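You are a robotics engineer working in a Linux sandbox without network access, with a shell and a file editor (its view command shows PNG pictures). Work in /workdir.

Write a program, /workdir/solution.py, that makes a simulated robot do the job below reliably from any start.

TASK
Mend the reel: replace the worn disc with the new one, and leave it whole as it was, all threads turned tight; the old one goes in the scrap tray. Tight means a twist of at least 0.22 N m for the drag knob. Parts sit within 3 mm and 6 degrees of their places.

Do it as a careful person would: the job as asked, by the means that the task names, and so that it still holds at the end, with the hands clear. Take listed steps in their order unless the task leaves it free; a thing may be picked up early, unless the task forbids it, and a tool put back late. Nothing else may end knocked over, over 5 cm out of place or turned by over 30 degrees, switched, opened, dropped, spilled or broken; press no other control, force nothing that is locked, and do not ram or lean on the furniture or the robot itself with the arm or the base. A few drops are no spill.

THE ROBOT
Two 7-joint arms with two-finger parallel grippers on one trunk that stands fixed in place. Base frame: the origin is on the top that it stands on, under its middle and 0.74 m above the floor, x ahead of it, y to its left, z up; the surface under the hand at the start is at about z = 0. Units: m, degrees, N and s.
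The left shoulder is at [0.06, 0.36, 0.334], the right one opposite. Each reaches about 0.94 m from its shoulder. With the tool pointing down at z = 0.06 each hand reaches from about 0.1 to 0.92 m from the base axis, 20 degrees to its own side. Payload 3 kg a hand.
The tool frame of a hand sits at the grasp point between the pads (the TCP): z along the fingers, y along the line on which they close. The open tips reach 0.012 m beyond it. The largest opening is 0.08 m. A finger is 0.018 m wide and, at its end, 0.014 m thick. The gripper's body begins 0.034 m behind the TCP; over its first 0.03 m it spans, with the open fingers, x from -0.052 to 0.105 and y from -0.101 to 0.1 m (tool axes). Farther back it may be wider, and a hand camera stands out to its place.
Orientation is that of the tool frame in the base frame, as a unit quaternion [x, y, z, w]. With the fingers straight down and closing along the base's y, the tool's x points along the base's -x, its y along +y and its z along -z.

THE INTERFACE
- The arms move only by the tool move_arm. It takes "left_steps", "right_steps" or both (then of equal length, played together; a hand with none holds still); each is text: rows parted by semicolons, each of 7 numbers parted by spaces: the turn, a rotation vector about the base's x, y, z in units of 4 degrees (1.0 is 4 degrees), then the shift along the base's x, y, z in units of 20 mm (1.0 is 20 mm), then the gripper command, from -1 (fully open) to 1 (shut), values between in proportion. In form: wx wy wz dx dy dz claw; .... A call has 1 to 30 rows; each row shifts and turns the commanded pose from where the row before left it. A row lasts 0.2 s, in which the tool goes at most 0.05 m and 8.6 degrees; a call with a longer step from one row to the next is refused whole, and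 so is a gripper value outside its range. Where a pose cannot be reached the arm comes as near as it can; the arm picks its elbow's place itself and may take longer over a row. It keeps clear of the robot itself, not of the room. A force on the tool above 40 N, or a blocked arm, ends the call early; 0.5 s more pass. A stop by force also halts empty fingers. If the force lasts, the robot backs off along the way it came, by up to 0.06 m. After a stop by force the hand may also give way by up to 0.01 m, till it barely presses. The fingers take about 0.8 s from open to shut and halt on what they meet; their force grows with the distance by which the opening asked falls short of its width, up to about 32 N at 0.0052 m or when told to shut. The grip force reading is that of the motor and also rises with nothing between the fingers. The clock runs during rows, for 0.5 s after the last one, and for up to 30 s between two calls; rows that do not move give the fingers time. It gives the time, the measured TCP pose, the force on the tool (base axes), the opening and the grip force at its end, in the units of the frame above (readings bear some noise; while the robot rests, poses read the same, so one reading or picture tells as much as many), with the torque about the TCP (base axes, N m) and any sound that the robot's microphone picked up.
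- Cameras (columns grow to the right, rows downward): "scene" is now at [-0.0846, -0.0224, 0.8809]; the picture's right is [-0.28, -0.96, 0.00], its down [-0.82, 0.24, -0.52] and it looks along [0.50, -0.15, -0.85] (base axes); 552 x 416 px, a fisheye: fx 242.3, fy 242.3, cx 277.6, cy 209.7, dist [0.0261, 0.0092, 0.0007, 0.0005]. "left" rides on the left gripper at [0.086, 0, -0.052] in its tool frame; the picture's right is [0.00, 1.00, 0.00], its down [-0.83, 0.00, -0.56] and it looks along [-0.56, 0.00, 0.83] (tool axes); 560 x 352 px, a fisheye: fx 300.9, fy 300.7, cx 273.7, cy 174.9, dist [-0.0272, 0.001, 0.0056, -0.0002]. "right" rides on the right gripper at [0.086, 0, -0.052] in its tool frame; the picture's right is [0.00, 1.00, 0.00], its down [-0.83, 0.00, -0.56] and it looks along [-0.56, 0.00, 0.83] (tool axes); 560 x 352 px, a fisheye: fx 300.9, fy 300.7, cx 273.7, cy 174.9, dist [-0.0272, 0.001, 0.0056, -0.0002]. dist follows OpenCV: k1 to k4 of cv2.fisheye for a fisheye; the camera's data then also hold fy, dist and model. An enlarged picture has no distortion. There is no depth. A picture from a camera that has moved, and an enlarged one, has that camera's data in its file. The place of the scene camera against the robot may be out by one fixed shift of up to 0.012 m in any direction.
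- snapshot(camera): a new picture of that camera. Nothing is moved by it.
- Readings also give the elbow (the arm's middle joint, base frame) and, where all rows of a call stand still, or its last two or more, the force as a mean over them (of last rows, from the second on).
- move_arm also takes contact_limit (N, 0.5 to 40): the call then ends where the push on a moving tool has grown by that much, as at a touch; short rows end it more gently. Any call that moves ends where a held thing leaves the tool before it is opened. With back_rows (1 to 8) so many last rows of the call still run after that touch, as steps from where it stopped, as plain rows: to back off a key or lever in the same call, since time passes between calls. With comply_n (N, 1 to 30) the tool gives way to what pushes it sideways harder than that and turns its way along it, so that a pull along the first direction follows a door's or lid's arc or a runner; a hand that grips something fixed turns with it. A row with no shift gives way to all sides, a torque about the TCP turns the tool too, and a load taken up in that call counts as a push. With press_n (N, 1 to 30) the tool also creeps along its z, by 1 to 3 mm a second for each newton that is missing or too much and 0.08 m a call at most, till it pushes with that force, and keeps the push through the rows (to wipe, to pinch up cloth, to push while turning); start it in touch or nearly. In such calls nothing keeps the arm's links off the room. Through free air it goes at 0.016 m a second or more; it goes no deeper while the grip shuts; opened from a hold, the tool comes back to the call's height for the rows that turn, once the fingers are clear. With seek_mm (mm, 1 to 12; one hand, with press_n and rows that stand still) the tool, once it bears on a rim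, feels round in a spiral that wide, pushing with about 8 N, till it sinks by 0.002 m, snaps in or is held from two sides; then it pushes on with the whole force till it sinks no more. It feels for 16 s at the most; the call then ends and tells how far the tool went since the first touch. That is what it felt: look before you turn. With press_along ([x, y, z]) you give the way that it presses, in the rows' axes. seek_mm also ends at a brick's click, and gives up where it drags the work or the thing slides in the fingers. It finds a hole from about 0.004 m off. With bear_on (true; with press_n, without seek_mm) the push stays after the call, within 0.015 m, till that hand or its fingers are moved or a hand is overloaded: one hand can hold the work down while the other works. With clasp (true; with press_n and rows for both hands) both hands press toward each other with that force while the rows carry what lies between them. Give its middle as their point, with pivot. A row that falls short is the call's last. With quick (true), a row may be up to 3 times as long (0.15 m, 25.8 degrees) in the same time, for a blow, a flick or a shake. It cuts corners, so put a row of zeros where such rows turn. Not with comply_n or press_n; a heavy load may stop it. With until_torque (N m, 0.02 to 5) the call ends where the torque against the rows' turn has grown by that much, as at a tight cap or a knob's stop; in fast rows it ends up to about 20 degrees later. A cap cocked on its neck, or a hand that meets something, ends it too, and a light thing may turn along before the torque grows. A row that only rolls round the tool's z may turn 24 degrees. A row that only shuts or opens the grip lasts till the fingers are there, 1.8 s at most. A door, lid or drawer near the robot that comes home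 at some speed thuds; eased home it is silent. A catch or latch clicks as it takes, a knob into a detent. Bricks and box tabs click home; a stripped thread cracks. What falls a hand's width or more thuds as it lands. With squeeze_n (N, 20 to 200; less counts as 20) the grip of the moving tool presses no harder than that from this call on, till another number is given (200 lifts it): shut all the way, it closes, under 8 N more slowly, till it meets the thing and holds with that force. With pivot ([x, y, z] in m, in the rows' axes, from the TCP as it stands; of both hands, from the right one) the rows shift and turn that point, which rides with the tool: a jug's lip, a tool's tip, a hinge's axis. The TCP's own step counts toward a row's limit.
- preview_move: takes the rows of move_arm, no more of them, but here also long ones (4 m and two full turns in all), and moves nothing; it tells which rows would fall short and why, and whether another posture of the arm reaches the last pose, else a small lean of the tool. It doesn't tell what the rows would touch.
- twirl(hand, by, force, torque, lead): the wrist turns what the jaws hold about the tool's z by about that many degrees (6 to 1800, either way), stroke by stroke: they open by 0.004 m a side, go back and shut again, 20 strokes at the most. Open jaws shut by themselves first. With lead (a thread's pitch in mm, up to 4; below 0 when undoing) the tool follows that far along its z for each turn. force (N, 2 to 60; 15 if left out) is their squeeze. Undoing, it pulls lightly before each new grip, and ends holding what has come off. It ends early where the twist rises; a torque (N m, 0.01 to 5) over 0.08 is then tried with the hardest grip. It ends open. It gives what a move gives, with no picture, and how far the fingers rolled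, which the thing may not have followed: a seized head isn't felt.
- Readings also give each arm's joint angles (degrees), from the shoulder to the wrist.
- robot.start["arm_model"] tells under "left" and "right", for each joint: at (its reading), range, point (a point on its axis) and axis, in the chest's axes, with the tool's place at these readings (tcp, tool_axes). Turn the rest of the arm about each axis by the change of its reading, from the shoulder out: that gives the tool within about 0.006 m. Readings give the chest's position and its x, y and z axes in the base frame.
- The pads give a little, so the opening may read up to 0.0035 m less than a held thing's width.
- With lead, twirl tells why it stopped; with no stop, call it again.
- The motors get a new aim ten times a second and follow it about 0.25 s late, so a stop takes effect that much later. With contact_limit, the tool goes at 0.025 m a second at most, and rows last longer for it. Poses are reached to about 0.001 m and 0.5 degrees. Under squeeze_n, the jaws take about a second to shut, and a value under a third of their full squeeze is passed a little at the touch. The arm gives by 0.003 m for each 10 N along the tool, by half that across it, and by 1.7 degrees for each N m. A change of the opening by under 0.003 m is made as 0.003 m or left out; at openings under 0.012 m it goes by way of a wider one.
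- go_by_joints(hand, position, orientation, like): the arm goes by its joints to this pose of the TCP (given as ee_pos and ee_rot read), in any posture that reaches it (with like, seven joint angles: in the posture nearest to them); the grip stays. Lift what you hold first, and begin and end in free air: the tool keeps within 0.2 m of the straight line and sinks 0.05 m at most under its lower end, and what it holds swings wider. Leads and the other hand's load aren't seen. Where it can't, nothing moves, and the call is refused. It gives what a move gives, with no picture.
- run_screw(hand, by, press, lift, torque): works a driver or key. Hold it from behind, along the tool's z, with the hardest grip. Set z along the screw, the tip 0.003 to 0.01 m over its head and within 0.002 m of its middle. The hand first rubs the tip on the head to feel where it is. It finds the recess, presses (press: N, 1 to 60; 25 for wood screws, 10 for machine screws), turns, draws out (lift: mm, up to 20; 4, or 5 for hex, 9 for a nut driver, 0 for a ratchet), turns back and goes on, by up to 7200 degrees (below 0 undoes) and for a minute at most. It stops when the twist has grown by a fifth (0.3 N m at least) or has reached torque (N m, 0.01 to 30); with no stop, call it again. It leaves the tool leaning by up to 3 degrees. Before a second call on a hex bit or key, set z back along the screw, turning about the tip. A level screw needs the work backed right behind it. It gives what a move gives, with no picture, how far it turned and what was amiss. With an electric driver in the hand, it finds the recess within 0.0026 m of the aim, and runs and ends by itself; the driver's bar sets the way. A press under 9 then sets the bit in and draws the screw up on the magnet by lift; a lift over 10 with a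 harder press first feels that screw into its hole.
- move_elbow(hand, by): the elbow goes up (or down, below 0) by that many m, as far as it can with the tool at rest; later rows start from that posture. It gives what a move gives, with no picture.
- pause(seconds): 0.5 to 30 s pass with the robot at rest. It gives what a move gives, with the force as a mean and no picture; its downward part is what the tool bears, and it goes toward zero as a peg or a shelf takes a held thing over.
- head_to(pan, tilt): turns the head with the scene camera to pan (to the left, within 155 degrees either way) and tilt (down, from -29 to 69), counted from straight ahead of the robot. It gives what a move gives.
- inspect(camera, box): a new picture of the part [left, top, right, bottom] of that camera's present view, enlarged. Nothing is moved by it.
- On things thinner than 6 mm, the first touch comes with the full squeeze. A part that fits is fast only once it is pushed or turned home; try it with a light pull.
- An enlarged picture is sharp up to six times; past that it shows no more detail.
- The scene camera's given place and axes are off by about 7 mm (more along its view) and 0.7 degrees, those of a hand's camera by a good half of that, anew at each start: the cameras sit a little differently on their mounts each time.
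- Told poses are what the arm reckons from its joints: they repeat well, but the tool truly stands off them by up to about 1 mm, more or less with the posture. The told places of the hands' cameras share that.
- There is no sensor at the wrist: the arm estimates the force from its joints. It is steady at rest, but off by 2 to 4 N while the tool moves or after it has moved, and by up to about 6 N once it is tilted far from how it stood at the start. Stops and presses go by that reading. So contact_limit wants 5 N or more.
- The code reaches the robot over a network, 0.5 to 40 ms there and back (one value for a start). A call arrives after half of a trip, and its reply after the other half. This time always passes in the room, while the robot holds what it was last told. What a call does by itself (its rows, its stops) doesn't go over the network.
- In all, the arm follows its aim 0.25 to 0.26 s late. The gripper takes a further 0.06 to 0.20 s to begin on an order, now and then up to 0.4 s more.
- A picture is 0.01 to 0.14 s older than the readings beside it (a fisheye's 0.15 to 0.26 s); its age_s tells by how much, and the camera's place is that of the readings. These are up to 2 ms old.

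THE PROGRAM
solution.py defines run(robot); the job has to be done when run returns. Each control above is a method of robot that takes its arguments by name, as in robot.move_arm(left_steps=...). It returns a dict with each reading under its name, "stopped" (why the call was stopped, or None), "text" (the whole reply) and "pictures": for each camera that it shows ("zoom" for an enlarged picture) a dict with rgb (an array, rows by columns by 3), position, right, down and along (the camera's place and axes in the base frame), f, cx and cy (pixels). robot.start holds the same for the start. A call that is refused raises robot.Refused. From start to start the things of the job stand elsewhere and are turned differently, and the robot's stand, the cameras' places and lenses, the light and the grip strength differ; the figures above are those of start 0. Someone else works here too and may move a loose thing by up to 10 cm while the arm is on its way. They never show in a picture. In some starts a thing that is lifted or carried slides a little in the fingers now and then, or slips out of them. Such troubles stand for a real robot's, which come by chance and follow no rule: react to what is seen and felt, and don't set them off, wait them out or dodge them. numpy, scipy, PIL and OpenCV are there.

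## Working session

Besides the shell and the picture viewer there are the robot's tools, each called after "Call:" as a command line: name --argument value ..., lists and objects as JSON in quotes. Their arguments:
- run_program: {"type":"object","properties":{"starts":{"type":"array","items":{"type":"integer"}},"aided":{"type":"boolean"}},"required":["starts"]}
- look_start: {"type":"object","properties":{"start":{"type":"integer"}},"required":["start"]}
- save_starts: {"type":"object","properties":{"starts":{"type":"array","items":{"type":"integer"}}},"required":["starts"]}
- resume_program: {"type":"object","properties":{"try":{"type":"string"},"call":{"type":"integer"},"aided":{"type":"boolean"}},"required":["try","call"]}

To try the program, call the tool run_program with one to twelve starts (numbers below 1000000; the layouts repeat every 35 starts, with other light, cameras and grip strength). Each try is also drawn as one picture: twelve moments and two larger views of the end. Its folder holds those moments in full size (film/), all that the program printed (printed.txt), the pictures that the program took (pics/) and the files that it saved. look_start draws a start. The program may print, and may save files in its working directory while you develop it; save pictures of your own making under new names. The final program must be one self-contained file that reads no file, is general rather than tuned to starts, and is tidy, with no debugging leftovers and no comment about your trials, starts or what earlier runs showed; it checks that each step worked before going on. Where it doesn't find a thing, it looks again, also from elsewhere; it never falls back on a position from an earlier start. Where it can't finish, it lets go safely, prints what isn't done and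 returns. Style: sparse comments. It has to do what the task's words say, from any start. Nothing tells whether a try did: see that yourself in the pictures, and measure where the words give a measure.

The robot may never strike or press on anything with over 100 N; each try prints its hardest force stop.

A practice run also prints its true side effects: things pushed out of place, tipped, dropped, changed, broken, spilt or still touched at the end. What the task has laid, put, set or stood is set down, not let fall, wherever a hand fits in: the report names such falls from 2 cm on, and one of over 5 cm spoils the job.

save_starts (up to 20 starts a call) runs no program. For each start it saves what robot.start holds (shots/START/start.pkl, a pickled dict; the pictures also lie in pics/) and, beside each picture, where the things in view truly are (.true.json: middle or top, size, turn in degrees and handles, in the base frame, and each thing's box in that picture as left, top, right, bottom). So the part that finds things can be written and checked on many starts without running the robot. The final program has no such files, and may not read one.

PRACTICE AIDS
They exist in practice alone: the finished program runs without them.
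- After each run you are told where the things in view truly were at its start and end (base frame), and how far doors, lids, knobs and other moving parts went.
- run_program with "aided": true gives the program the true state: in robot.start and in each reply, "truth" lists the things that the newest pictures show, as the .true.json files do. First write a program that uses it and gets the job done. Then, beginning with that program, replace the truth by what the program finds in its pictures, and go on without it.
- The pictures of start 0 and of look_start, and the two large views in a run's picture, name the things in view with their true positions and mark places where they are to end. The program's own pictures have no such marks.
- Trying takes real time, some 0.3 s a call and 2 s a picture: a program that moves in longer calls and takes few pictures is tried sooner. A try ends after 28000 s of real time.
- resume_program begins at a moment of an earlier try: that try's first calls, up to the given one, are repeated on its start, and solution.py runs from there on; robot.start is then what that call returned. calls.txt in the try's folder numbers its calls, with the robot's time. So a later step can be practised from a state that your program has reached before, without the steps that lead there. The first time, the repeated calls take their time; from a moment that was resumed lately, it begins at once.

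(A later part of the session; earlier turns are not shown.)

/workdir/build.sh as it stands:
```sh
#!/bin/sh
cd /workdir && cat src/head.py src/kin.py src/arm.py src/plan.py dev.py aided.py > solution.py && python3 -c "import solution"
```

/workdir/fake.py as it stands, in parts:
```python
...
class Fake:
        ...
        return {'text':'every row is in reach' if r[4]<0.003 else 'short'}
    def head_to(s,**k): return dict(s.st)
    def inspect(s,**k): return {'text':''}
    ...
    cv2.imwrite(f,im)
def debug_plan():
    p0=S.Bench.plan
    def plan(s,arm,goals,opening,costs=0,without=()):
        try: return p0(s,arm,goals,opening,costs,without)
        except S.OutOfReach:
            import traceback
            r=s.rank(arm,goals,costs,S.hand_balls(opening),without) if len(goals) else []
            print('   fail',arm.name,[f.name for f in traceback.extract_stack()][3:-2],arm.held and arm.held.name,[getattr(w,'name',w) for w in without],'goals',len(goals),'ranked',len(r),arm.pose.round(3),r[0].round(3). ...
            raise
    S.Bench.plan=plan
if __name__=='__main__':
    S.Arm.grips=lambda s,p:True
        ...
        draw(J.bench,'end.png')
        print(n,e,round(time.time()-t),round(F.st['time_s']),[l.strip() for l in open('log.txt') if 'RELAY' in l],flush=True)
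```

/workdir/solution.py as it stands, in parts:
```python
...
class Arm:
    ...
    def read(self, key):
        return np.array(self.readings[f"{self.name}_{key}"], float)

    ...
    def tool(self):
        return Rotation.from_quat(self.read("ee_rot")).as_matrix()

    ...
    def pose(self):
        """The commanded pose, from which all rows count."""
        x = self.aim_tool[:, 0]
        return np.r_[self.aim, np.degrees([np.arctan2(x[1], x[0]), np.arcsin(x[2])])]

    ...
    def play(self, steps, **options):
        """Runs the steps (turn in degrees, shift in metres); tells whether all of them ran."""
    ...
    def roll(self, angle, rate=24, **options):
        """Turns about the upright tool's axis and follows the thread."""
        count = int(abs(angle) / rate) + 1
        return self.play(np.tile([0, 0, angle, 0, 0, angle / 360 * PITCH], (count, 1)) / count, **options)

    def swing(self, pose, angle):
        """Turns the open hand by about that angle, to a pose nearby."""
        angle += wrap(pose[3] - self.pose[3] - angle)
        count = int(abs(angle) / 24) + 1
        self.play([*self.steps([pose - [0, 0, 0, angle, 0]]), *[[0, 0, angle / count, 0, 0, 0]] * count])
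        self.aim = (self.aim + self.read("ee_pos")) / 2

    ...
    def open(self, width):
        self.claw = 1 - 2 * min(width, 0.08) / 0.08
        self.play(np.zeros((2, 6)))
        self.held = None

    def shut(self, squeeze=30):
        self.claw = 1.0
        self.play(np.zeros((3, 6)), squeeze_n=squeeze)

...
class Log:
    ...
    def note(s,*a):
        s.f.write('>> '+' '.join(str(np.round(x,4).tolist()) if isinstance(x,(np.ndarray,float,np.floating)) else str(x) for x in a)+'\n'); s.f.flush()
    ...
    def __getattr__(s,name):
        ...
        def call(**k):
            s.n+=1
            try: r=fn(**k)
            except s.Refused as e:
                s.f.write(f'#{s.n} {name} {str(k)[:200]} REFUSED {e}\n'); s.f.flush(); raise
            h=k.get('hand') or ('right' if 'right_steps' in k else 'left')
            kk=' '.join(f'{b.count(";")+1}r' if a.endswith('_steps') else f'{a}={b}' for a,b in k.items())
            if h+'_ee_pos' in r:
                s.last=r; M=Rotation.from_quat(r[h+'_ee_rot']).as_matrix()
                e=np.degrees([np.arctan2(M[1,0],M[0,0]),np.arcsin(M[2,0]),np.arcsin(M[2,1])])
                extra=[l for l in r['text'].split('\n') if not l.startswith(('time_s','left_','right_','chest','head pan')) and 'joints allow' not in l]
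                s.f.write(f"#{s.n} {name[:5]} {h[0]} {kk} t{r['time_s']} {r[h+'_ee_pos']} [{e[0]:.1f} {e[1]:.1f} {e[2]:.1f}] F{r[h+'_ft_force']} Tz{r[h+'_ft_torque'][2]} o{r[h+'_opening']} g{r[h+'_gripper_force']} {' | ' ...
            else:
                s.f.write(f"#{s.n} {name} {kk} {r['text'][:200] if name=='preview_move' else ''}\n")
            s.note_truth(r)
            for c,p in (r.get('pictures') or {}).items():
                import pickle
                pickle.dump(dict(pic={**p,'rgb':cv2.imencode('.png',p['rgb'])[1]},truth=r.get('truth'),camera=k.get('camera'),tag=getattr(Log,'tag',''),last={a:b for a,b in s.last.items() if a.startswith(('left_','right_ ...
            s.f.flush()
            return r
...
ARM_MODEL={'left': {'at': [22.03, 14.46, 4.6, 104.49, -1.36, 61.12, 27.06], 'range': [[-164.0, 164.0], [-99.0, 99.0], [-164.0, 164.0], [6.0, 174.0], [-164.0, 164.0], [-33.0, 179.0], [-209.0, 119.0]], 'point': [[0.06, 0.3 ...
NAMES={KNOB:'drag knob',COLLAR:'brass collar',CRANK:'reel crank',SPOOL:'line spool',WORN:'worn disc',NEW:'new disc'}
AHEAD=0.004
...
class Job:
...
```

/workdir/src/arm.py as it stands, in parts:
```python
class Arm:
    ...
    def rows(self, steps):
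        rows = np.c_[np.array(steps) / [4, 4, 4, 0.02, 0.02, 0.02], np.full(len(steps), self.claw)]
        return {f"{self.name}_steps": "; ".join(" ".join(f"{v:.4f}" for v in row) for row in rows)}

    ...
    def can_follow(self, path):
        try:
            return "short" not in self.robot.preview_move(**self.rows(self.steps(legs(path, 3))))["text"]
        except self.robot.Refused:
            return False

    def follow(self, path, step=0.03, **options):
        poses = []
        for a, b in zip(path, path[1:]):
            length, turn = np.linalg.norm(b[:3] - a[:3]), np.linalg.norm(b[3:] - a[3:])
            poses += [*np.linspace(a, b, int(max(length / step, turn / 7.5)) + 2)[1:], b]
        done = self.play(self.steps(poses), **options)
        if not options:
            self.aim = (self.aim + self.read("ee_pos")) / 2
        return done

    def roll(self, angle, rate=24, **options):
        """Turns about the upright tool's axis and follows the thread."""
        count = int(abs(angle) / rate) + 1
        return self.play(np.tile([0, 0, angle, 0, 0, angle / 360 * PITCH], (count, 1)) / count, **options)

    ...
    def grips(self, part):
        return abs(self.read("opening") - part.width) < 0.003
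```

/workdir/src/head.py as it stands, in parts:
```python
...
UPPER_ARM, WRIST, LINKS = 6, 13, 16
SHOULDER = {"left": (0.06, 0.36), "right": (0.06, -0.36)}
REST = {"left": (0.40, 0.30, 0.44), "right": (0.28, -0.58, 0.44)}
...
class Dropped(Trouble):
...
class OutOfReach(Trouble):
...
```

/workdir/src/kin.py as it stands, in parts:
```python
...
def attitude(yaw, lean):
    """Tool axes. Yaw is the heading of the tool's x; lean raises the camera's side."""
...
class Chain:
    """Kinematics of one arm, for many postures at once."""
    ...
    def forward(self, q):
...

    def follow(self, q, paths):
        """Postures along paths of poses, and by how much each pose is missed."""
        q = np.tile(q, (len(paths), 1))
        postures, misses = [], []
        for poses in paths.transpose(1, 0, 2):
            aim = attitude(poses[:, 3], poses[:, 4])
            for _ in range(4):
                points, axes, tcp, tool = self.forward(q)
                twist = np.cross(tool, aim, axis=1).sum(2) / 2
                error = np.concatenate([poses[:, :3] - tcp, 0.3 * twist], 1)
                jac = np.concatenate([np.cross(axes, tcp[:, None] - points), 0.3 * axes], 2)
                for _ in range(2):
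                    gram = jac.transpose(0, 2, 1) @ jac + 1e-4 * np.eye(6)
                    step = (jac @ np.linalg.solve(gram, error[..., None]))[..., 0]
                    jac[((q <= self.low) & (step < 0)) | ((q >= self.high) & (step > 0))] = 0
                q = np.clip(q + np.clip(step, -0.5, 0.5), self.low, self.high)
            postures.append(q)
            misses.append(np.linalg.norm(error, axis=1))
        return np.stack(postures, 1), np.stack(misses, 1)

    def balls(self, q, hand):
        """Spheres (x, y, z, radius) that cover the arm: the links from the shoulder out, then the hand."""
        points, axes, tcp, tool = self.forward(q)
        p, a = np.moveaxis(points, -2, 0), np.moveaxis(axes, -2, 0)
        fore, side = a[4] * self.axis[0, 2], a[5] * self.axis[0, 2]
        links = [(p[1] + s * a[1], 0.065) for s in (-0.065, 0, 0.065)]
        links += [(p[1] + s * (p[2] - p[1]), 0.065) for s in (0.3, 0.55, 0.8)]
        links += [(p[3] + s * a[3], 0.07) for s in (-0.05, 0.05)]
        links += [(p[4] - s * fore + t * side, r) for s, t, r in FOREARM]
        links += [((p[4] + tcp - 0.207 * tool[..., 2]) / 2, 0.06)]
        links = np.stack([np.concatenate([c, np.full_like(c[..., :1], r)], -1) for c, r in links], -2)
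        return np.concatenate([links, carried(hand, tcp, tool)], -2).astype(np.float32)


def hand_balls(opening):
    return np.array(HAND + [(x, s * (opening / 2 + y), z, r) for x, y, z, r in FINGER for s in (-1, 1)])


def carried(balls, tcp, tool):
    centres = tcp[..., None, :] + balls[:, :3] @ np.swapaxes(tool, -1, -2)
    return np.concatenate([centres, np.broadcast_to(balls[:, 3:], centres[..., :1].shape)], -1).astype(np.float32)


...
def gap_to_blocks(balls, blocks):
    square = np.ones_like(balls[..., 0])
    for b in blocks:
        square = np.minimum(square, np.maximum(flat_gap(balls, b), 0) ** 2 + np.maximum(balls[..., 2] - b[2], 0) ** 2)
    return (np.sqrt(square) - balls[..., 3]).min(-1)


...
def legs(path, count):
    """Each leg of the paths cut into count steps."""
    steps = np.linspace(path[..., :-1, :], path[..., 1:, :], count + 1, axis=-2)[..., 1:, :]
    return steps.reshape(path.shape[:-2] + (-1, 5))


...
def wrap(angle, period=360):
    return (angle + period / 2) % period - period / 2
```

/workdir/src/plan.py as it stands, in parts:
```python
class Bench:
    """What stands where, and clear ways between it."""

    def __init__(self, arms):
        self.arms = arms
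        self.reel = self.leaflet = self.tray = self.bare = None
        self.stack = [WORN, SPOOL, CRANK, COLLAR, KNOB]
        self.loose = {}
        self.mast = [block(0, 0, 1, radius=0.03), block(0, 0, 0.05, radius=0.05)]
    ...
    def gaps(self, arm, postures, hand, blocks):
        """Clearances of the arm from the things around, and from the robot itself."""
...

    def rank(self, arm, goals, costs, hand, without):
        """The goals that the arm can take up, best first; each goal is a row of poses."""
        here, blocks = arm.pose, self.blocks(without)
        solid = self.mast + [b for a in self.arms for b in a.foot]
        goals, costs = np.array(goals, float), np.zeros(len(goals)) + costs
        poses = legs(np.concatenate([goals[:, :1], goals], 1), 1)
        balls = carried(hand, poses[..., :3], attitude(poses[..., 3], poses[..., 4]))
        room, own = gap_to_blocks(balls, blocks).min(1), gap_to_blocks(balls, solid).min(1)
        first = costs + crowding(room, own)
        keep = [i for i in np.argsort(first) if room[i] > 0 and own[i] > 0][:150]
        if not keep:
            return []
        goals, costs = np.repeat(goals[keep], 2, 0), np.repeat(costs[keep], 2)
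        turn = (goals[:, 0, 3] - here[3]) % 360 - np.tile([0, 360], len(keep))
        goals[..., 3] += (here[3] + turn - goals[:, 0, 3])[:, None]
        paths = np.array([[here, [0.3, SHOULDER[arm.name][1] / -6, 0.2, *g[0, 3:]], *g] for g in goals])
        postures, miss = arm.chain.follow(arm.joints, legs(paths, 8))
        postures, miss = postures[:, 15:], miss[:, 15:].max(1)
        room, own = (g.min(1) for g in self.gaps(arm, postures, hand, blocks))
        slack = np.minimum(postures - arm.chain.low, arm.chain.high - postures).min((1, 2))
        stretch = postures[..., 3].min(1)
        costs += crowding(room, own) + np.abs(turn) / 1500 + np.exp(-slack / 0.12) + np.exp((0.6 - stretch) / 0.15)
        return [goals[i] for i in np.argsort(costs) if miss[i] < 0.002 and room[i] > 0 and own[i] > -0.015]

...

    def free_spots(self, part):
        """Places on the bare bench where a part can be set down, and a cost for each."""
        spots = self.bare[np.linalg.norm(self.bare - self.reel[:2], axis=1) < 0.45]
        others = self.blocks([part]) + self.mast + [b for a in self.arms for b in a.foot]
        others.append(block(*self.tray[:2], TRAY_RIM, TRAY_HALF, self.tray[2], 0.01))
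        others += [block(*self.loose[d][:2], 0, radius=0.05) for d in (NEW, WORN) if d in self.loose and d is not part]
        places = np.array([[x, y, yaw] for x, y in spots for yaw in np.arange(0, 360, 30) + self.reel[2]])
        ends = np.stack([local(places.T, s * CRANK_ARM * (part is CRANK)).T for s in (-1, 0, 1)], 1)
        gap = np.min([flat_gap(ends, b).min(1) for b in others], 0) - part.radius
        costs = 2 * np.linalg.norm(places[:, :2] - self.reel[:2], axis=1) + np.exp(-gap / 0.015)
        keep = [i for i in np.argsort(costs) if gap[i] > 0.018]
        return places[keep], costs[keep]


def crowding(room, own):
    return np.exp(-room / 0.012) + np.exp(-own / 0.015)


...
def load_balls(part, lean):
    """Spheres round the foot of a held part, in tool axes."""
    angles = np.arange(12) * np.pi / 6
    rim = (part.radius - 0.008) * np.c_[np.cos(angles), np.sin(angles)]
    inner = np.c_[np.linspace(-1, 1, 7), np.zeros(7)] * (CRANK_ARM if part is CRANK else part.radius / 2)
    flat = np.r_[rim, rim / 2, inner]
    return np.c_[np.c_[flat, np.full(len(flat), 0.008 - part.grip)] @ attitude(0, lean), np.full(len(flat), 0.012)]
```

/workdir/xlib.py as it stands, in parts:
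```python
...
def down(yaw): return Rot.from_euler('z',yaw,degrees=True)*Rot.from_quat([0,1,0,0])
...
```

```bash
cd /workdir; grep '^>>' runs/014*/log.txt | cut -c4-200; sed -n '/STAGE screw/,$p' runs/014*/log.txt | cut -c1-250 | sed 's/move_ l //'
```

```text
inhand carried new disc [4.4, -0.1] foot -0.8 tilt 0 yaw -75 err [0.0, 0.0, 0.0]
fit new disc [0.2, 0.2, 0.3]
inhand seated new disc [5.2, -0.2] foot -0.3 tilt 0 yaw -75 err [0.0, 0.0, 0.0]
lower True
inhand gripped spool [-0.5, 0.6] foot 0.2 tilt 0 yaw 0 err [0.4, -0.5, -0.2]
inhand lifted spool [-1.0, 0.7] foot 0.8 tilt 0 yaw 0 err [-0.3, 0.0, 0.1]
inhand carried spool [-1.1, 0.3] foot 0.1 tilt 0 yaw 0 err [0.5, -0.3, -0.0]
fit spool [0.2, -0.1, 56.3]
fit spool [-0.7, 0.0, 0.5]
inhand seated spool [-0.7, -0.0] foot -0.5 tilt 1 yaw 0 err [0.0, 0.0, 0.0]
lower True
inhand gripped crank [0.1, 0.0] foot -0.1 tilt 0 yaw -180 err [0.1, -0.1, 0.1]
inhand lifted crank [0.7, -0.0] foot 0.3 tilt 0 yaw -180 err [-0.4, 0.2, 0.4]
inhand carried crank [0.4, -0.4] foot -0.3 tilt 0 yaw -180 err [-0.2, 0.3, 0.1]
fit crank [0.5, -0.4, 0.3]
inhand seated crank [0.4, -0.5] foot -0.3 tilt 0 yaw 180 err [0.0, 0.0, 0.0]
lower True
lower True
inhand gripped brass collar [0.4, 0.6] foot 0.7 tilt 0 yaw 75 err [-0.2, -0.3, -0.7]
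inhand lifted brass collar [0.3, -0.0] foot 1.0 tilt 0 yaw 75 err [0.1, 0.1, 0.0]
inhand carried brass collar [-0.1, 0.5] foot 1.3 tilt 0 yaw 75 err [-0.2, -0.0, -0.2]
fit brass collar [0.5, -0.1, -0.4]
inhand seated brass collar [-0.1, 0.5] foot 0.4 tilt 0 yaw 66 err [0.0, 0.0, 0.0]
lower True
inhand gripped drag knob [-1.4, -0.0] foot 0.4 tilt 0 yaw -180 err [0.7, -0.2, -0.4]
inhand lifted drag knob [-0.9, 0.4] foot 0.3 tilt 0 yaw -180 err [0.0, 0.0, -0.2]
inhand carried drag knob [-0.5, 0.1] foot 0.4 tilt 0 yaw -180 err [0.3, -0.3, 0.0]
STAGE screw
inhand seated drag knob [-1.2, 0.6] foot 0.6 tilt 0 yaw 180 err [0.0, 0.0, 0.0]
>> STAGE screw
#88 13r contact_limit=5 t420.4 [0.3202 -0.1999 0.1269] [150.1 0.1 0.1] F[0.2 1.1 0.9] Tz0.2 o0.0398 g28.2 stopped in row 7 (left hand): the force on the tool changed by as much as was asked; the commanded pose now lies on the row's line as fa
      TRUTH drag knob [0.321, -0.201, 0.118] y-30.0 t0
#89 inspect camera=left box=[154, 112, 394, 352] 
>> inhand seated drag knob [-1.2, 0.6] foot 0.6 tilt 0 yaw 180 err [0.0, 0.0, 0.0]
#90 2r t421.3 [0.3201 -0.1999 0.1269] [150.1 0.1 0.1] F[-0.1 1.6 3.2] Tz0.2 o0.0398 g28.0 
#91 10r until_torque=0.3 t423.9 [0.3202 -0.2007 0.125] [-89.4 0.2 0.0] F[0.7 1.8 -1.0] Tz0.25 o0.0398 g28.4 
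      TRUTH drag knob [0.32, -0.2, 0.116] y91.0 t1
#92 2r t425.0 [0.3203 -0.2007 0.1249] [-89.9 0.1 -0.1] F[0.7 1.8 -0.3] Tz0.07 o0.0536 g0.0 
      TRUTH drag knob [0.32, -0.2, 0.115] y90.0 t0
#93 11r t427.7 [0.3195 -0.201 0.1236] [150.1 -0.2 -0.3] F[-0.5 0.8 0.0] Tz-0.02 o0.0536 g0.0 
#94 3r squeeze_n=25 t429.4 [0.3205 -0.2 0.1232] [149.7 -0.1 -0.1] F[-0.5 4.1 1.6] Tz0.11 o0.0398 g21.7 
#95 10r until_torque=0.3 t432.0 [0.3199 -0.1991 0.1227] [-90.2 -0.3 -0.2] F[-3.0 6.7 0.7] Tz0.09 o0.0398 g21.7 
      TRUTH drag knob [0.32, -0.2, 0.115] y-150.0 t0
#96 2r t433.5 [0.3199 -0.1991 0.1227] [-90.3 -0.3 -0.2] F[0.1 0.7 0.5] Tz0.27 o0.0538 g0.0 
#97 11r t436.2 [0.3203 -0.2003 0.1227] [150.5 -0.1 -0.1] F[0.5 0.5 0.3] Tz0.15 o0.0538 g0.0 
#98 3r squeeze_n=25 t438.4 [0.3204 -0.2001 0.1228] [150.1 -0.3 -0.1] F[0.2 0.6 -0.2] Tz0.1 o0.0398 g21.0 
#99 10r until_torque=0.3 t440.9 [0.32 -0.1994 0.1223] [-90.3 -0.3 0.0] F[-4.3 8.5 4.1] Tz0.05 o0.0398 g21.7 
      TRUTH drag knob [0.32, -0.2, 0.114] y-30.0 t0
#100 2r t442.4 [0.32 -0.1994 0.1223] [-90.5 -0.2 -0.1] F[0.3 0.4 1.3] Tz0.02 o0.0538 g0.1 
      TRUTH drag knob [0.32, -0.2, 0.114] y-31.0 t0
#101 11r t445.1 [0.3209 -0.2004 0.1222] [150.1 0.1 -0.1] F[-0.4 0.2 1.0] Tz0.11 o0.0538 g0.0 
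#102 3r squeeze_n=25 t447.1 [0.3206 -0.2001 0.122] [150.0 0.1 -0.1] F[-0.3 0.1 1.2] Tz0.06 o0.0398 g21.7 
      TRUTH drag knob [0.32, -0.2, 0.114] y-30.0 t0
#103 10r until_torque=0.3 t449.6 [0.3201 -0.199 0.1217] [-90.5 -0.2 -0.2] F[-4.8 5.1 2.6] Tz0.09 o0.0398 g22.6 
      TRUTH drag knob [0.32, -0.2, 0.113] y89.0 t0
#104 2r t451.6 [0.3201 -0.199 0.1217] [-90.8 -0.2 -0.3] F[0.3 0.3 0.7] Tz0.18 o0.0538 g0.1 
#105 11r t454.3 [0.3198 -0.2 0.1218] [150.1 0.0 -0.4] F[0.4 0.6 -0.2] Tz0.08 o0.0538 g0.0 
#106 3r squeeze_n=25 t456.2 [0.32 -0.1997 0.1217] [150.0 -0.1 -0.2] F[0.5 0.6 0.1] Tz0.1 o0.0398 g21.1 
#107 10r until_torque=0.3 t458.9 [0.3201 -0.1998 0.1211] [-90.0 -0.1 -0.2] F[-0.2 1.1 2.7] Tz0.13 o0.0398 g21.8 
      TRUTH drag knob [0.32, -0.2, 0.113] y-151.0 t0
#108 2r t460.0 [0.3198 -0.1997 0.12] [-90.2 -0.1 -0.4] F[0.8 0.2 1.4] Tz0.02 o0.0538 g0.1 
#109 11r t462.9 [0.3202 -0.1997 0.1201] [150.0 0.1 -0.1] F[-0.4 0.1 -0.5] Tz0.1 o0.0538 g0.0 
#110 3r squeeze_n=25 t465.0 [0.3203 -0.2 0.1201] [150.0 0.1 -0.1] F[-0.2 -0.8 0.0] Tz0.15 o0.0398 g22.0 
#111 10r until_torque=0.3 t467.5 [0.3199 -0.1992 0.1196] [-90.4 -0.2 -0.2] F[-1.9 3.6 0.9] Tz0.13 o0.0398 g22.1 
      TRUTH drag knob [0.32, -0.2, 0.112] y-31.0 t0
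#112 2r t469.1 [0.3199 -0.1992 0.1196] [-90.5 -0.1 -0.2] F[0.3 -0.1 0.7] Tz0.17 o0.0538 g0.0 
#113 11r t471.8 [0.3194 -0.1997 0.1205] [150.5 0.0 0.0] F[0.3 0.5 1.8] Tz0.11 o0.0538 g0.1 
#114 3r squeeze_n=25 t473.5 [0.32 -0.1998 0.1197] [149.7 0.0 0.1] F[0.4 0.8 1.4] Tz0.18 o0.0398 g21.7 
#115 10r until_torque=0.3 t476.0 [0.32 -0.1995 0.1191] [-90.2 0.1 -0.1] F[-0.8 1.8 0.2] Tz-0.07 o0.0398 g21.9 
      TRUTH drag knob [0.32, -0.2, 0.111] y89.0 t0
#116 2r t477.1 [0.32 -0.1995 0.1191] [-90.2 0.1 -0.1] F[0.0 0.7 0.0] Tz0.06 o0.0538 g0.2 
#117 11r t479.9 [0.3205 -0.2 0.1186] [150.2 0.1 -0.1] F[-0.5 0.1 0.2] Tz0.08 o0.0538 g0.1 
#118 3r squeeze_n=25 t481.8 [0.3204 -0.1999 0.1187] [150.0 -0.0 -0.1] F[-0.3 1.7 0.2] Tz0.04 o0.0398 g21.7 
#119 10r until_torque=0.3 t485.1 [0.3201 -0.1992 0.1183] [-90.3 -0.1 -0.2] F[-2.3 4.2 0.8] Tz0.13 o0.0398 g22.0 
      TRUTH drag knob [0.32, -0.2, 0.111] y-151.0 t0
#120 2r t486.7 [0.3201 -0.1992 0.1183] [-90.4 -0.1 -0.2] F[-0.6 0.7 0.6] Tz0.05 o0.0538 g0.1 
#121 11r t489.4 [0.3202 -0.1994 0.1184] [150.1 -0.2 -0.4] F[1.4 0.5 -0.3] Tz0.04 o0.0538 g0.0 
#122 3r squeeze_n=25 t491.3 [0.32 -0.1997 0.1185] [150.0 0.1 0.2] F[1.0 0.9 0.3] Tz-0.05 o0.0398 g22.3 
#123 30r until_torque=0.3 t503.8 [0.3199 -0.2 0.1181] [-90.2 -0.1 -0.2] F[0.5 -0.5 0.1] Tz0.02 o0.0398 g21.5 
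      TRUTH drag knob [0.32, -0.2, 0.11] y-31.0 t0
#124 2r t505.7 [0.32 -0.2004 0.1186] [-90.2 -0.1 -0.2] F[0.0 0.1 0.3] Tz0.0 o0.0538 g0.0 
#125 11r t508.4 [0.3205 -0.2004 0.1189] [150.5 -0.1 -0.2] F[-0.2 0.3 0.2] Tz0.05 o0.0538 g0.1 
#126 3r squeeze_n=25 t510.1 [0.3205 -0.2001 0.1191] [150.0 -0.1 -0.1] F[-0.3 0.6 -0.3] Tz0.11 o0.0398 g21.5 
#127 30r until_torque=0.3 t516.9 [0.3201 -0.1993 0.1186] [-84.2 -0.3 -0.2] F[-0.9 1.0 1.0] Tz-0.03 o0.0398 g21.7 stopped in row 30 (left hand): the torque grew by the amount asked; the commanded pose is now the measured one
      TRUTH brass collar [0.321, -0.2, 0.092] y-24.0 t0; drag knob [0.32, -0.2, 0.109] y95.0 t0
#128 3r t518.0 [0.3201 -0.1993 0.1186] [-84.1 -0.3 -0.2] F[-1.2 0.2 1.6] Tz-0.07 o0.0398 g21.4 
#129 2r t519.1 [0.3201 -0.1993 0.1185] [-84.1 -0.3 -0.2] F[-0.2 -0.2 1.0] Tz0.17 o0.0538 g0.0 
#130 3r t520.3 [0.3201 -0.1993 0.1185] [-84.1 -0.3 -0.2] F[-0.3 -0.3 0.9] Tz0.17 o0.0538 g0.1 
#131 4r t521.6 [0.3193 -0.1991 0.1687] [-84.1 -0.3 -0.2] F[1.2 1.1 0.0] Tz0.0 o0.0538 g0.1 
#132 inspect camera=left box=[144, 40, 404, 300] 
```

```bash
cd /workdir && head -3 runs/014*/calls.txt; tail -8 runs/014*/calls.txt; sed -n '/^#4[89] /,/^#62 /p' runs/014*/log.txt | cut -c1-330 | sed 's/move_ l //'
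```

```text
1 1.3 s head_to
2 1.3 s snapshot
3 1.4 s inspect
282 508.4 s move_arm
283 510.1 s move_arm
284 516.9 s move_arm
285 518.0 s move_arm
286 519.1 s move_arm
287 520.3 s move_arm
288 521.6 s move_arm
289 521.6 s inspect
#48 20r t352.2 [0.18 -0.1805 0.0731] [149.7 0.0 0.0] F[-0.1 0.8 1.1] Tz0.22 o0.0343 g0.1 
#49 inspect camera=left box=[134, 35, 414, 315] 
#50 17r contact_limit=8 t356.1 [0.18 -0.1812 0.0138] [149.7 -0.1 0.0] F[0.2 0.8 0.5] Tz0.0 o0.0343 g0.1 
      TRUTH brass collar [0.109, -0.141, 0.005] y-53.0 t0
>> lower True
#51 3r squeeze_n=30 t358.1 [0.18 -0.1812 0.0136] [149.9 -0.1 0.0] F[0.2 1.0 0.5] Tz-0.01 o0.0 g28.6 
#52 2r t359.4 [0.18 -0.1812 0.0135] [149.9 -0.1 0.0] F[0.3 0.9 0.6] Tz0.0 o0.034 g0.0 
#53 5r t360.9 [0.1801 -0.1809 0.0731] [149.9 -0.1 0.0] F[-0.1 0.0 0.1] Tz0.17 o0.034 g0.1 
#54 snapshot camera=left 
#55 preview_move 15r every row is in reach
#56 30r t367.7 [0.2994 0.0501 0.0736] [18.1 0.0 0.0] F[0.1 -0.2 -0.4] Tz0.0 o0.034 g0.1 
#57 30r t374.2 [0.1273 -0.1218 0.073] [-128.0 -0.3 0.1] F[0.3 1.0 1.0] Tz0.03 o0.034 g0.1 
#58 2r t375.1 [0.1083 -0.1404 0.0734] [-128.0 -0.2 0.2] F[1.2 1.1 -0.3] Tz0.0 o0.034 g0.0 
#59 inspect camera=left box=[134, 35, 414, 315] 
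#60 17r contact_limit=8 t379.1 [0.1087 -0.1413 0.0133] [-128.0 -0.1 -0.1] F[-0.2 1.5 0.0] Tz0.07 o0.034 g0.1 
>> lower True
#61 3r squeeze_n=30 t380.8 [0.1088 -0.1413 0.0133] [-128.0 -0.1 0.1] F[-0.2 1.4 0.0] Tz0.06 o0.0196 g27.3 
      TRUTH brass collar [0.109, -0.142, 0.005] y-53.0 t0
#62 inspect camera=left box=[154, 112, 394, 352] 
```

```bash
cd /workdir
cat > probe.py <<'E'
def run(robot):
    R=Log(robot); J=Job(R); L=J.left; L.claw=1
    def rep(t):
        x=L.tool[:,0]; T=R.T['drag knob']; R.note(t,round(L.pose[3],1),round(np.degrees(np.arctan2(x[1],x[0])),1),'knob',T['yaw'],'Tz',L.read('ft_torque')[2],'o',L.read('opening'),R.T['reel crank']['yaw'],R.last.get('sound',''))
    g=np.array([0.32,-0.1997,0.1188,150,0])
    L.roll(-180); L.open(0.054); L.swing(g,180); rep('open'); L.shut(200); rep('shut')
    L.roll(-20)
    for i in range(45):
        ok=L.play([[0,0,-3,0,0,0],[0]*6,[0]*6]); rep(i)
        if not ok or abs(L.read('ft_torque')[2])>1.6 or 'crack' in R.last['text']: break
    print(R.last['text'][-200:], list(R.last)[-8:])
    L.open(0.054); rep('open')
E
./build.sh; cat probe.py >> solution.py
```

```text
(no output)
```

Call:
resume_program --try "014_start1" --call 283 --aided true

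```text
start 1: the program ran to its end; ended at 570 s after 51 calls; force stops 0; side effects: none; picture: runs/015_start1/film.png
truly, at the start (base frame, m): new disc middle [0.301, -0.385, 0.005], turned 143.0 degrees; line spool middle [0.32, -0.2, 0.058], turned -90.0 degrees; reel crank middle [0.32, -0.2, 0.091], turned -90.0 degrees; brass collar middle [0.32, -0.2, 0.092], turned -90.0 degrees; drag knob middle [0.32, -0.2, 0.109], turned -90.0 degrees; scrap top [0.214, -0.006, 0.004], turned -91.0 degrees; leaflet middle [0.579, -0.105, 0.133], turned -95.0 degrees
truly, at the end (base frame, m): new disc middle [0.321, -0.2, 0.033], turned -165.0 degrees; line spool middle [0.32, -0.2, 0.058], turned 180.0 degrees; reel crank middle [0.321, -0.2, 0.091], turned -90.0 degrees; brass collar middle [0.321, -0.2, 0.092], turned -24.0 degrees; drag knob middle [0.32, -0.2, 0.109], turned 55.0 degrees; worn disc middle [0.214, -0.006, 0.009], turned 179.0 degrees; scrap top [0.214, -0.006, 0.004], turned -91.0 degrees; scrap tray middle [0.214, -0.006, 0.011], turned -91.0 degrees; leaflet middle [0.579, -0.105, 0.133], turned -95.0 degrees
605]
left joints allow a turn about the tool's z of: [120.0, -270.0]
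chest position: [0.0001, 0.0, 0.3341]
chest axes: [[1.0, 0.0, 0.0], [0.0, 1.0, 0.0], [0.0, 0.0, 1.0]]
head pan, tilt: [-15.0, 68.8] ['right_joint angles', 'right_elbow', "left joints allow a turn about the tool's z of", 'chest position', 'chest axes', 'head pan, tilt', 'truth', 'pictures']
```

```bash
cd /workdir; grep '^>>' runs/015*/log.txt | cut -c4-200 | paste - -
```

```text
open 150.0 150.3 knob 148.0 Tz 0.08 o 0.0538 -90.0 	shut 150.0 149.9 knob 148.0 Tz -0.01 o 0.0398 -90.0 
0 127.0 126.7 knob 125.0 Tz 0.15 o 0.0398 -90.0 	1 124.0 124.1 knob 122.0 Tz 0.02 o 0.0398 -90.0 
2 121.0 121.1 knob 120.0 Tz 0.09 o 0.0398 -90.0 	3 118.0 117.9 knob 116.0 Tz 0.1 o 0.0398 -90.0 
4 115.0 115.0 knob 114.0 Tz 0.19 o 0.0398 -90.0 	5 112.0 111.9 knob 111.0 Tz 0.23 o 0.0398 -90.0 
6 109.0 109.1 knob 108.0 Tz 0.13 o 0.0398 -90.0 	7 106.0 105.9 knob 105.0 Tz 0.02 o 0.0396 -90.0 
8 103.0 103.1 knob 102.0 Tz 0.33 o 0.0396 -90.0 	9 100.0 100.1 knob 99.0 Tz 0.29 o 0.0396 -90.0 
10 97.0 97.2 knob 96.0 Tz 0.36 o 0.0396 -90.0 	11 94.0 94.1 knob 93.0 Tz 0.31 o 0.0396 -90.0 
12 91.0 91.1 knob 90.0 Tz 0.31 o 0.0396 -90.0 	13 88.0 88.4 knob 88.0 Tz 0.13 o 0.0396 -90.0 
14 85.0 85.5 knob 85.0 Tz 0.47 o 0.0396 -90.0 	15 82.0 82.5 knob 82.0 Tz 0.51 o 0.0396 -90.0 
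16 79.0 79.4 knob 79.0 Tz 0.43 o 0.0396 -90.0 	17 76.0 76.8 knob 77.0 Tz 0.59 o 0.0396 -90.0 
18 73.0 73.7 knob 74.0 Tz 0.62 o 0.0396 -90.0 	19 70.0 70.6 knob 71.0 Tz 0.52 o 0.0396 -90.0 
20 67.0 67.8 knob 69.0 Tz 0.34 o 0.0396 -90.0 	21 64.0 64.7 knob 66.0 Tz 0.91 o 0.0398 -90.0 
22 61.0 62.1 knob 64.0 Tz 0.38 o 0.0398 -90.0 	23 58.0 59.1 knob 61.0 Tz 0.98 o 0.0398 -90.0 
24 55.0 55.9 knob 59.0 Tz 0.75 o 0.0398 -90.0 	25 52.0 53.1 knob 58.0 Tz 0.66 o 0.0403 -90.0 
26 49.0 49.9 knob 58.0 Tz 0.72 o 0.0407 -90.0 	27 46.0 47.0 knob 57.0 Tz 0.82 o 0.0412 -90.0 
28 43.0 43.8 knob 57.0 Tz 0.5 o 0.0414 -90.0 	29 40.0 40.6 knob 57.0 Tz 0.63 o 0.0416 -90.0 
30 37.0 37.4 knob 56.0 Tz 0.37 o 0.0416 -90.0 	31 34.0 34.3 knob 56.0 Tz 0.24 o 0.0416 -90.0 
32 31.0 31.1 knob 56.0 Tz 0.35 o 0.0414 -90.0 	33 28.0 28.2 knob 56.0 Tz 0.31 o 0.0414 -90.0 
34 25.0 25.7 knob 56.0 Tz 0.4 o 0.0414 -90.0 	35 22.0 22.7 knob 56.0 Tz 0.62 o 0.0414 -90.0 
36 19.0 19.9 knob 55.0 Tz 0.62 o 0.0414 -90.0 	37 16.0 16.6 knob 55.0 Tz 0.49 o 0.0414 -90.0 
38 13.0 13.3 knob 55.0 Tz 0.25 o 0.0416 -90.0 	39 10.0 10.2 knob 55.0 Tz 0.43 o 0.0416 -90.0 
40 7.0 7.2 knob 55.0 Tz 0.23 o 0.0414 -90.0 	41 4.0 3.9 knob 55.0 Tz 0.34 o 0.0409 -90.0 
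42 1.0 1.0 knob 55.0 Tz 0.27 o 0.0407 -90.0 	43 -2.0 -2.3 knob 55.0 Tz -0.09 o 0.04 -90.0 
44 -5.0 -4.7 knob 55.0 Tz 0.43 o 0.0396 -90.0 	open -5.0 -5.2 knob 55.0 Tz 0.15 o 0.0536 -90.0 
```

```bash
cd /workdir
python3 - <<'E'
s=open('src/kin.py').read()
a=s.index('    def follow(self, q, paths):'); b=s.index('    def balls(')
s=s[:a]+'''    def follow(self, q, paths, swivel=None):
        """Postures along paths of poses, and by how much each pose is missed.

        Without a swivel (the slope of the elbow's axis) the joints move as little as they can, as under rows.
        """
        q = np.broadcast_to(q, (len(paths), 7))
        weight = 0.3 * (swivel is not None)
        postures, misses = [], []
        for poses in paths.transpose(1, 0, 2):
            aim = attitude(poses[:, 3], poses[:, 4])
            for _ in range(4):
                points, axes, tcp, tool = self.forward(q)
                twist = np.cross(tool, aim, axis=1).sum(2) / 2
                slope = np.cross(axes, axes[:, 3:4])[..., 2:] * (np.arange(7) < 3)[:, None]
                error = np.c_[poses[:, :3] - tcp, 0.3 * twist, weight * ((swivel if weight else 0) - axes[:, 3, 2])]
                jac = np.concatenate([np.cross(axes, tcp[:, None] - points), 0.3 * axes, weight * slope], 2)
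                for _ in range(2):
                    gram = jac.transpose(0, 2, 1) @ jac + 1e-4 * np.eye(7)
                    step = (jac @ np.linalg.solve(gram, error[..., None]))[..., 0]
                    jac[((q <= self.low) & (step < 0)) | ((q >= self.high) & (step > 0))] = 0
                q = np.clip(q + np.clip(step, -0.5, 0.5), self.low, self.high)
            postures.append(q)
            misses.append(np.linalg.norm(error[:, :6], axis=1))
        return np.stack(postures, 1), np.stack(misses, 1)

'''+s[b:]
open('src/kin.py','w').write(s)

s=open('src/plan.py').read()
a=s.index('    def rank('); b=s.index('    def free_spots(')
s=s[:a]+'''    def strain(self, arm, postures, miss, hand, blocks):
        """A cost for each row of postures; infinite where the arm can't take them up."""
        room, own = (g.min(1) for g in self.gaps(arm, postures, hand, blocks))
        slack = np.minimum(postures - arm.chain.low, arm.chain.high - postures).min((1, 2))
        costs = crowding(room, own) + np.exp(-slack / 0.12) + np.exp((0.6 - postures[..., 3].min(1)) / 0.15)
        return np.where((miss.max(1) < 0.002) & (room > 0) & (own > -0.015), costs, np.inf)

    def rank(self, arm, goals, costs, hand, blocks):
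        """The goals that the arm can take up, best first, with posture and strain; a goal is a row of poses."""
        solid = self.mast + [b for a in self.arms for b in a.foot]
        balls = carried(hand, goals[..., :3], attitude(goals[..., 3], goals[..., 4]))
        room, own = gap_to_blocks(balls, blocks).min(1), gap_to_blocks(balls, solid).min(1)
        keep = [i for i in np.argsort(costs + crowding(room, own)) if room[i] > 0 and own[i] > 0][:120]
        if not keep:
            return []
        keep, back, swivel = (a.ravel() for a in np.meshgrid(keep, [0, 360], [-0.7, -0.35, 0, 0.35, 0.7]))
        goals, costs = goals[keep], costs[keep]
        _, _, tcp, tool = arm.chain.forward(EASY_POSTURE)
        start = np.r_[tcp, np.degrees(np.arctan2(tool[1, 0], tool[0, 0])), 0]
        goals[..., 3] += (start[3] + (goals[:, 0, 3] - start[3]) % 360 - back - goals[:, 0, 3])[:, None]
        first = arm.chain.follow(EASY_POSTURE, np.linspace(start, goals[:, 0], 6, axis=1), swivel)[0][:, -1]
        postures, miss = arm.chain.follow(first, np.concatenate([goals[:, :1], legs(goals, 5)], 1))
        strain, fit = np.full(len(goals), np.inf), miss.max(1) < 0.002
        strain[fit] = self.strain(arm, postures[fit], miss[fit], hand, blocks)
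        costs = costs + strain + 0.2 * np.abs(swivel) + np.abs(first - arm.joints)[:, 6] / 25
        order = np.argsort(costs)
        order = order[np.sort(np.unique(keep[order], return_index=True)[1])]
        return [(goals[i], first[i], strain[i]) for i in order if strain[i] < np.inf]

    def routes(self, arm, pose, posture):
        """Paths to a pose that rise, cross over by a point where the tool turns, and come down."""
        here = arm.pose
        tools = arm.chain.forward(np.linspace(arm.joints, posture, 20))[3]
        turn = wrap(np.diff(np.degrees(np.arctan2(tools[:, 1, 0], tools[:, 0, 0])))).sum()
        pose = np.r_[pose[:3], here[3] + turn + wrap(pose[3] - here[3] - turn), pose[4]]
        floor = max(here[2], pose[2])
        stops = [here[:2], pose[:2]] + [(x, y) for x in (0.2, 0.3, 0.4) for y in (-0.25, -0.1, 0.05)]
        paths = []
        for z in [floor] + [z for z in (0.11, 0.18, 0.25, 0.36) if z > floor + 0.02]:
            up, over = np.r_[here[:2], z, here[3:]], np.r_[pose[:2], z, pose[3:]]
            paths.append([here, up, up, over, over, pose])
            paths += [[here, up, np.r_[xy, z, here[3:]], np.r_[xy, z, pose[3:]], over, pose] for xy in stops]
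        return np.array(paths)

    def hazard(self, arm, paths, postures, miss, hand, margin):
        room, own = self.gaps(arm, postures, hand, self.blocks())
        needed = np.minimum(0.012, np.minimum(room[:, 0], room[:, -1]) - 0.002)
        level = np.minimum(room[:, 12:-12].min(1), room[:, 24:-24].min(1) - margin)
        moves = np.diff(paths, axis=1)
        costs = np.linalg.norm(moves[..., :3], axis=-1).sum(1) + 0.02 * moves.any(-1).sum(1)
        clear = (miss.max(1) < 0.005) & (room.min(1) > needed) & (level > 0.004) & (own.min(1) > -0.02)
        return np.where(clear, costs + crowding(level - 0.01, own.min(1)), np.inf)

    def way(self, arm, goal, posture, hand, blocks, most):
        """A clear path to the goal from the present posture, or None."""
        paths = self.routes(arm, goal[0], posture)
        tail = np.tile(goal[1:] - goal[0] + paths[0, -1], (len(paths), 1, 1))
        poses = np.concatenate([paths[:, :1], legs(np.concatenate([paths, tail], 1), 12)], 1)
        postures, miss = arm.chain.follow(arm.joints, poses)
        strain = self.strain(arm, postures[:, 60::2], miss[:, 60:], hand, blocks)
        costs = strain + self.hazard(arm, paths, postures[:, :61], miss[:, :61], arm.loaded(hand), 0)
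        for i in np.argsort(costs)[:4]:
            if costs[i] < most and arm.can_follow(np.r_[paths[i], tail[i]]):
                return paths[i]

    def change_posture(self, arm, goal, posture, hand):
        """Goes to a roomy point and there takes up the posture from which rows lead to the one wanted."""
        paths = self.routes(arm, goal[0], posture)
        paths = paths[(paths[:, 2, :3] == paths[:, 3, :3]).all(1)]
        poses = np.concatenate([paths[:, :1], legs(paths, 12)], 1)
        out, miss_out = arm.chain.follow(arm.joints, poses[:, :25])
        back, miss_back = arm.chain.follow(posture, poses[:, :35:-1])
        postures = np.concatenate([out, np.linspace(out[:, -1], back[:, -1], 11, axis=1), back[:, ::-1]], 1)
        costs = self.hazard(arm, paths, postures, np.c_[miss_out, miss_back], arm.loaded(hand), 0.03)
        for i in np.argsort(costs)[:4]:
            if costs[i] < np.inf and arm.can_follow(paths[i, :3]):
                return arm.follow(paths[i, :3]) and arm.take_posture(paths[i, 3], back[i, -1])
        return False

    def reach(self, arm, goals, opening, costs=0, without=()):
        """Takes the arm to the first pose of the best goal, and gives that goal."""
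        hand, blocks = hand_balls(opening), self.blocks(without)
        goals, costs = np.array(goals, float), np.zeros(len(goals)) + costs
        for goal, posture, strain in self.rank(arm, goals, costs, hand, blocks)[:8] if len(goals) else []:
            way = self.way(arm, goal, posture, hand, blocks, strain + 1.5)
            if way is None:
                self.change_posture(arm, goal, posture, hand)
                arm.check_hold()
                way = self.way(arm, goal, posture, hand, blocks, np.inf)
            arrived = way is not None and arm.follow(way)
            arm.check_hold()
            if arrived and np.linalg.norm(arm.read("ee_pos") - goal[0, :3]) < 0.005:
                return goal
        raise OutOfReach(f"the {arm.name} arm finds no clear way")

'''+s[b:]
open('src/plan.py','w').write(s)

s=open('src/arm.py').read()
s=s.replace('''            poses += [*np.linspace(a, b, int(max(length / step, turn / 7.5)) + 2)[1:], b]
''','''            if length or turn or not poses:
                poses += [*np.linspace(a, b, int(max(length / step, turn / 7.5)) + 2)[1:], b]
''')
s=s.replace('''    def roll(self''','''    def take_posture(self, pose, joints):
        tool = attitude(*pose[3:])
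        try:
            self.readings.update(self.robot.go_by_joints(
                hand=self.name, position=pose[:3].tolist(), orientation=Rotation.from_matrix(tool).as_quat().tolist(),
                like=np.degrees(joints).tolist()))
        except self.robot.Refused:
            return False
        self.aim, self.aim_tool = self.read("ee_pos"), self.tool
        return not self.readings["stopped"]

    def roll(self''',1)
s+='''
    def check_hold(self):
        if self.held and not self.grips(self.held):
            raise Dropped(f"the {self.held.name} left the fingers")

    def loaded(self, hand):
        return np.r_[hand, load_balls(self.held, self.pose[4])] if self.held else hand
'''
open('src/arm.py','w').write(s)
s=open('src/head.py').read()
s=s.replace('SHOULDER = ','EASY_POSTURE = np.radians([50, 25, 0, 105, 0, 50, -45])\nSHOULDER = ')
open('src/head.py','w').write(s)

s=open('fake.py').read()
s=s.replace("    def head_to(","""    def go_by_joints(s,hand,position,orientation,like):
        s.st.update({hand+'_ee_pos':np.round(position,4).tolist(),hand+'_ee_rot':orientation,hand+'_joint angles':like}); s.st['time_s']+=3; s.nj+=1
        return dict(s.st)
    nj=0
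    def head_to(""")
a=s.index('def debug_plan'); b=s.index("if __name__")
s=s[:a]+'''def debug_plan():
    p0=S.Bench.reach
    def plan(s,arm,goals,opening,costs=0,without=()):
        try: return p0(s,arm,goals,opening,costs,without)
        except S.OutOfReach:
            import traceback
            r=s.rank(arm,np.array(goals,float),np.zeros(len(goals))+costs,S.hand_balls(opening),s.blocks(without)) if len(goals) else []
            print('   fail',arm.name,[f.name for f in traceback.extract_stack()][2:-1],arm.held and arm.held.name,[getattr(w,'name',w) for w in without],'goals',len(goals),'ranked',len(r),arm.pose.round(3).tolist(),r[0][0][0].round(3).tolist() if r else '')
            raise
    S.Bench.reach=plan
'''+s[b:]
s=s.replace("round(F.st['time_s']),","round(F.st['time_s']),'gbj',F.nj,")
open('fake.py','w').write(s)
E
sed -i 's/^class Bench:/\n\nclass Bench:/' src/plan.py; ./build.sh; python3 - <<'E'
import sys; sys.path.insert(0,'/workdir')
import solution as S, numpy as np
for h in ('left','right'):
    C=S.Chain(S.ARM_MODEL[h],np.array([0,0,.334])); r=C.forward(S.EASY_POSTURE); print(r[2].round(3),r[3].round(2).T.tolist())
E
export OMP_NUM_THREADS=1 OPENBLAS_NUM_THREADS=1; (python3 fake.py 0 1 2 3 4 5 6 7 8 9 > tmp/a.txt 2>&1 &  python3 fake.py 10 11 12 13 14 15 16 17 18 19 > tmp/b.txt 2>&1; wait); cat tmp/a.txt tmp/b.txt
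```

```text
[ 0.474 -0.133  0.195] [[0.09, 1.0, 0.0], [1.0, -0.09, -0.0], [-0.0, 0.0, -1.0]]
[0.474 0.133 0.195] [[0.09, -1.0, -0.0], [-1.0, -0.09, -0.0], [0.0, 0.0, -1.0]]
0 ok 10 418 gbj 3 []
1 ok 10 394 gbj 5 []
2 ok 10 390 gbj 5 []
3 ok 10 441 gbj 6 []
4 ok 10 443 gbj 7 []
5 ok 9 383 gbj 3 []
6 ok 10 409 gbj 3 []
7 ok 9 400 gbj 3 []
8 ok 10 386 gbj 4 []
9 ok 9 390 gbj 2 []
10 ok 9 394 gbj 4 []
11 ok 9 403 gbj 3 []
12 ok 9 400 gbj 3 []
13 ok 10 389 gbj 3 []
14 ok 9 395 gbj 4 []
   fail left ['take_off', 'over_reel'] None ['reel'] goals 2 ranked 2 [0.18, -0.02, 0.07, 135.0, 0.0] [0.297, -0.127, 0.143, 135.0, 0.0]
15 the left arm finds no clear way 4 67 gbj 1 []
16 ok 9 384 gbj 3 []
17 ok 11 407 gbj 5 []
18 ok 9 401 gbj 1 []
   fail left ['pick'] None ['new disc'] goals 24 ranked 8 [0.152, 0.128, 0.076, -140.0, 35.0] [0.289, -0.395, 0.076, -100.0, 35.0]
   fail left ['rest'] None [] goals 3 ranked 3 [0.152, 0.128, 0.076, -140.0, 35.0] [0.4, 0.3, 0.44, 150.0, 0.0]
19 the left arm finds no clear way 10 163 gbj 1 ['>> RELAY new']
```

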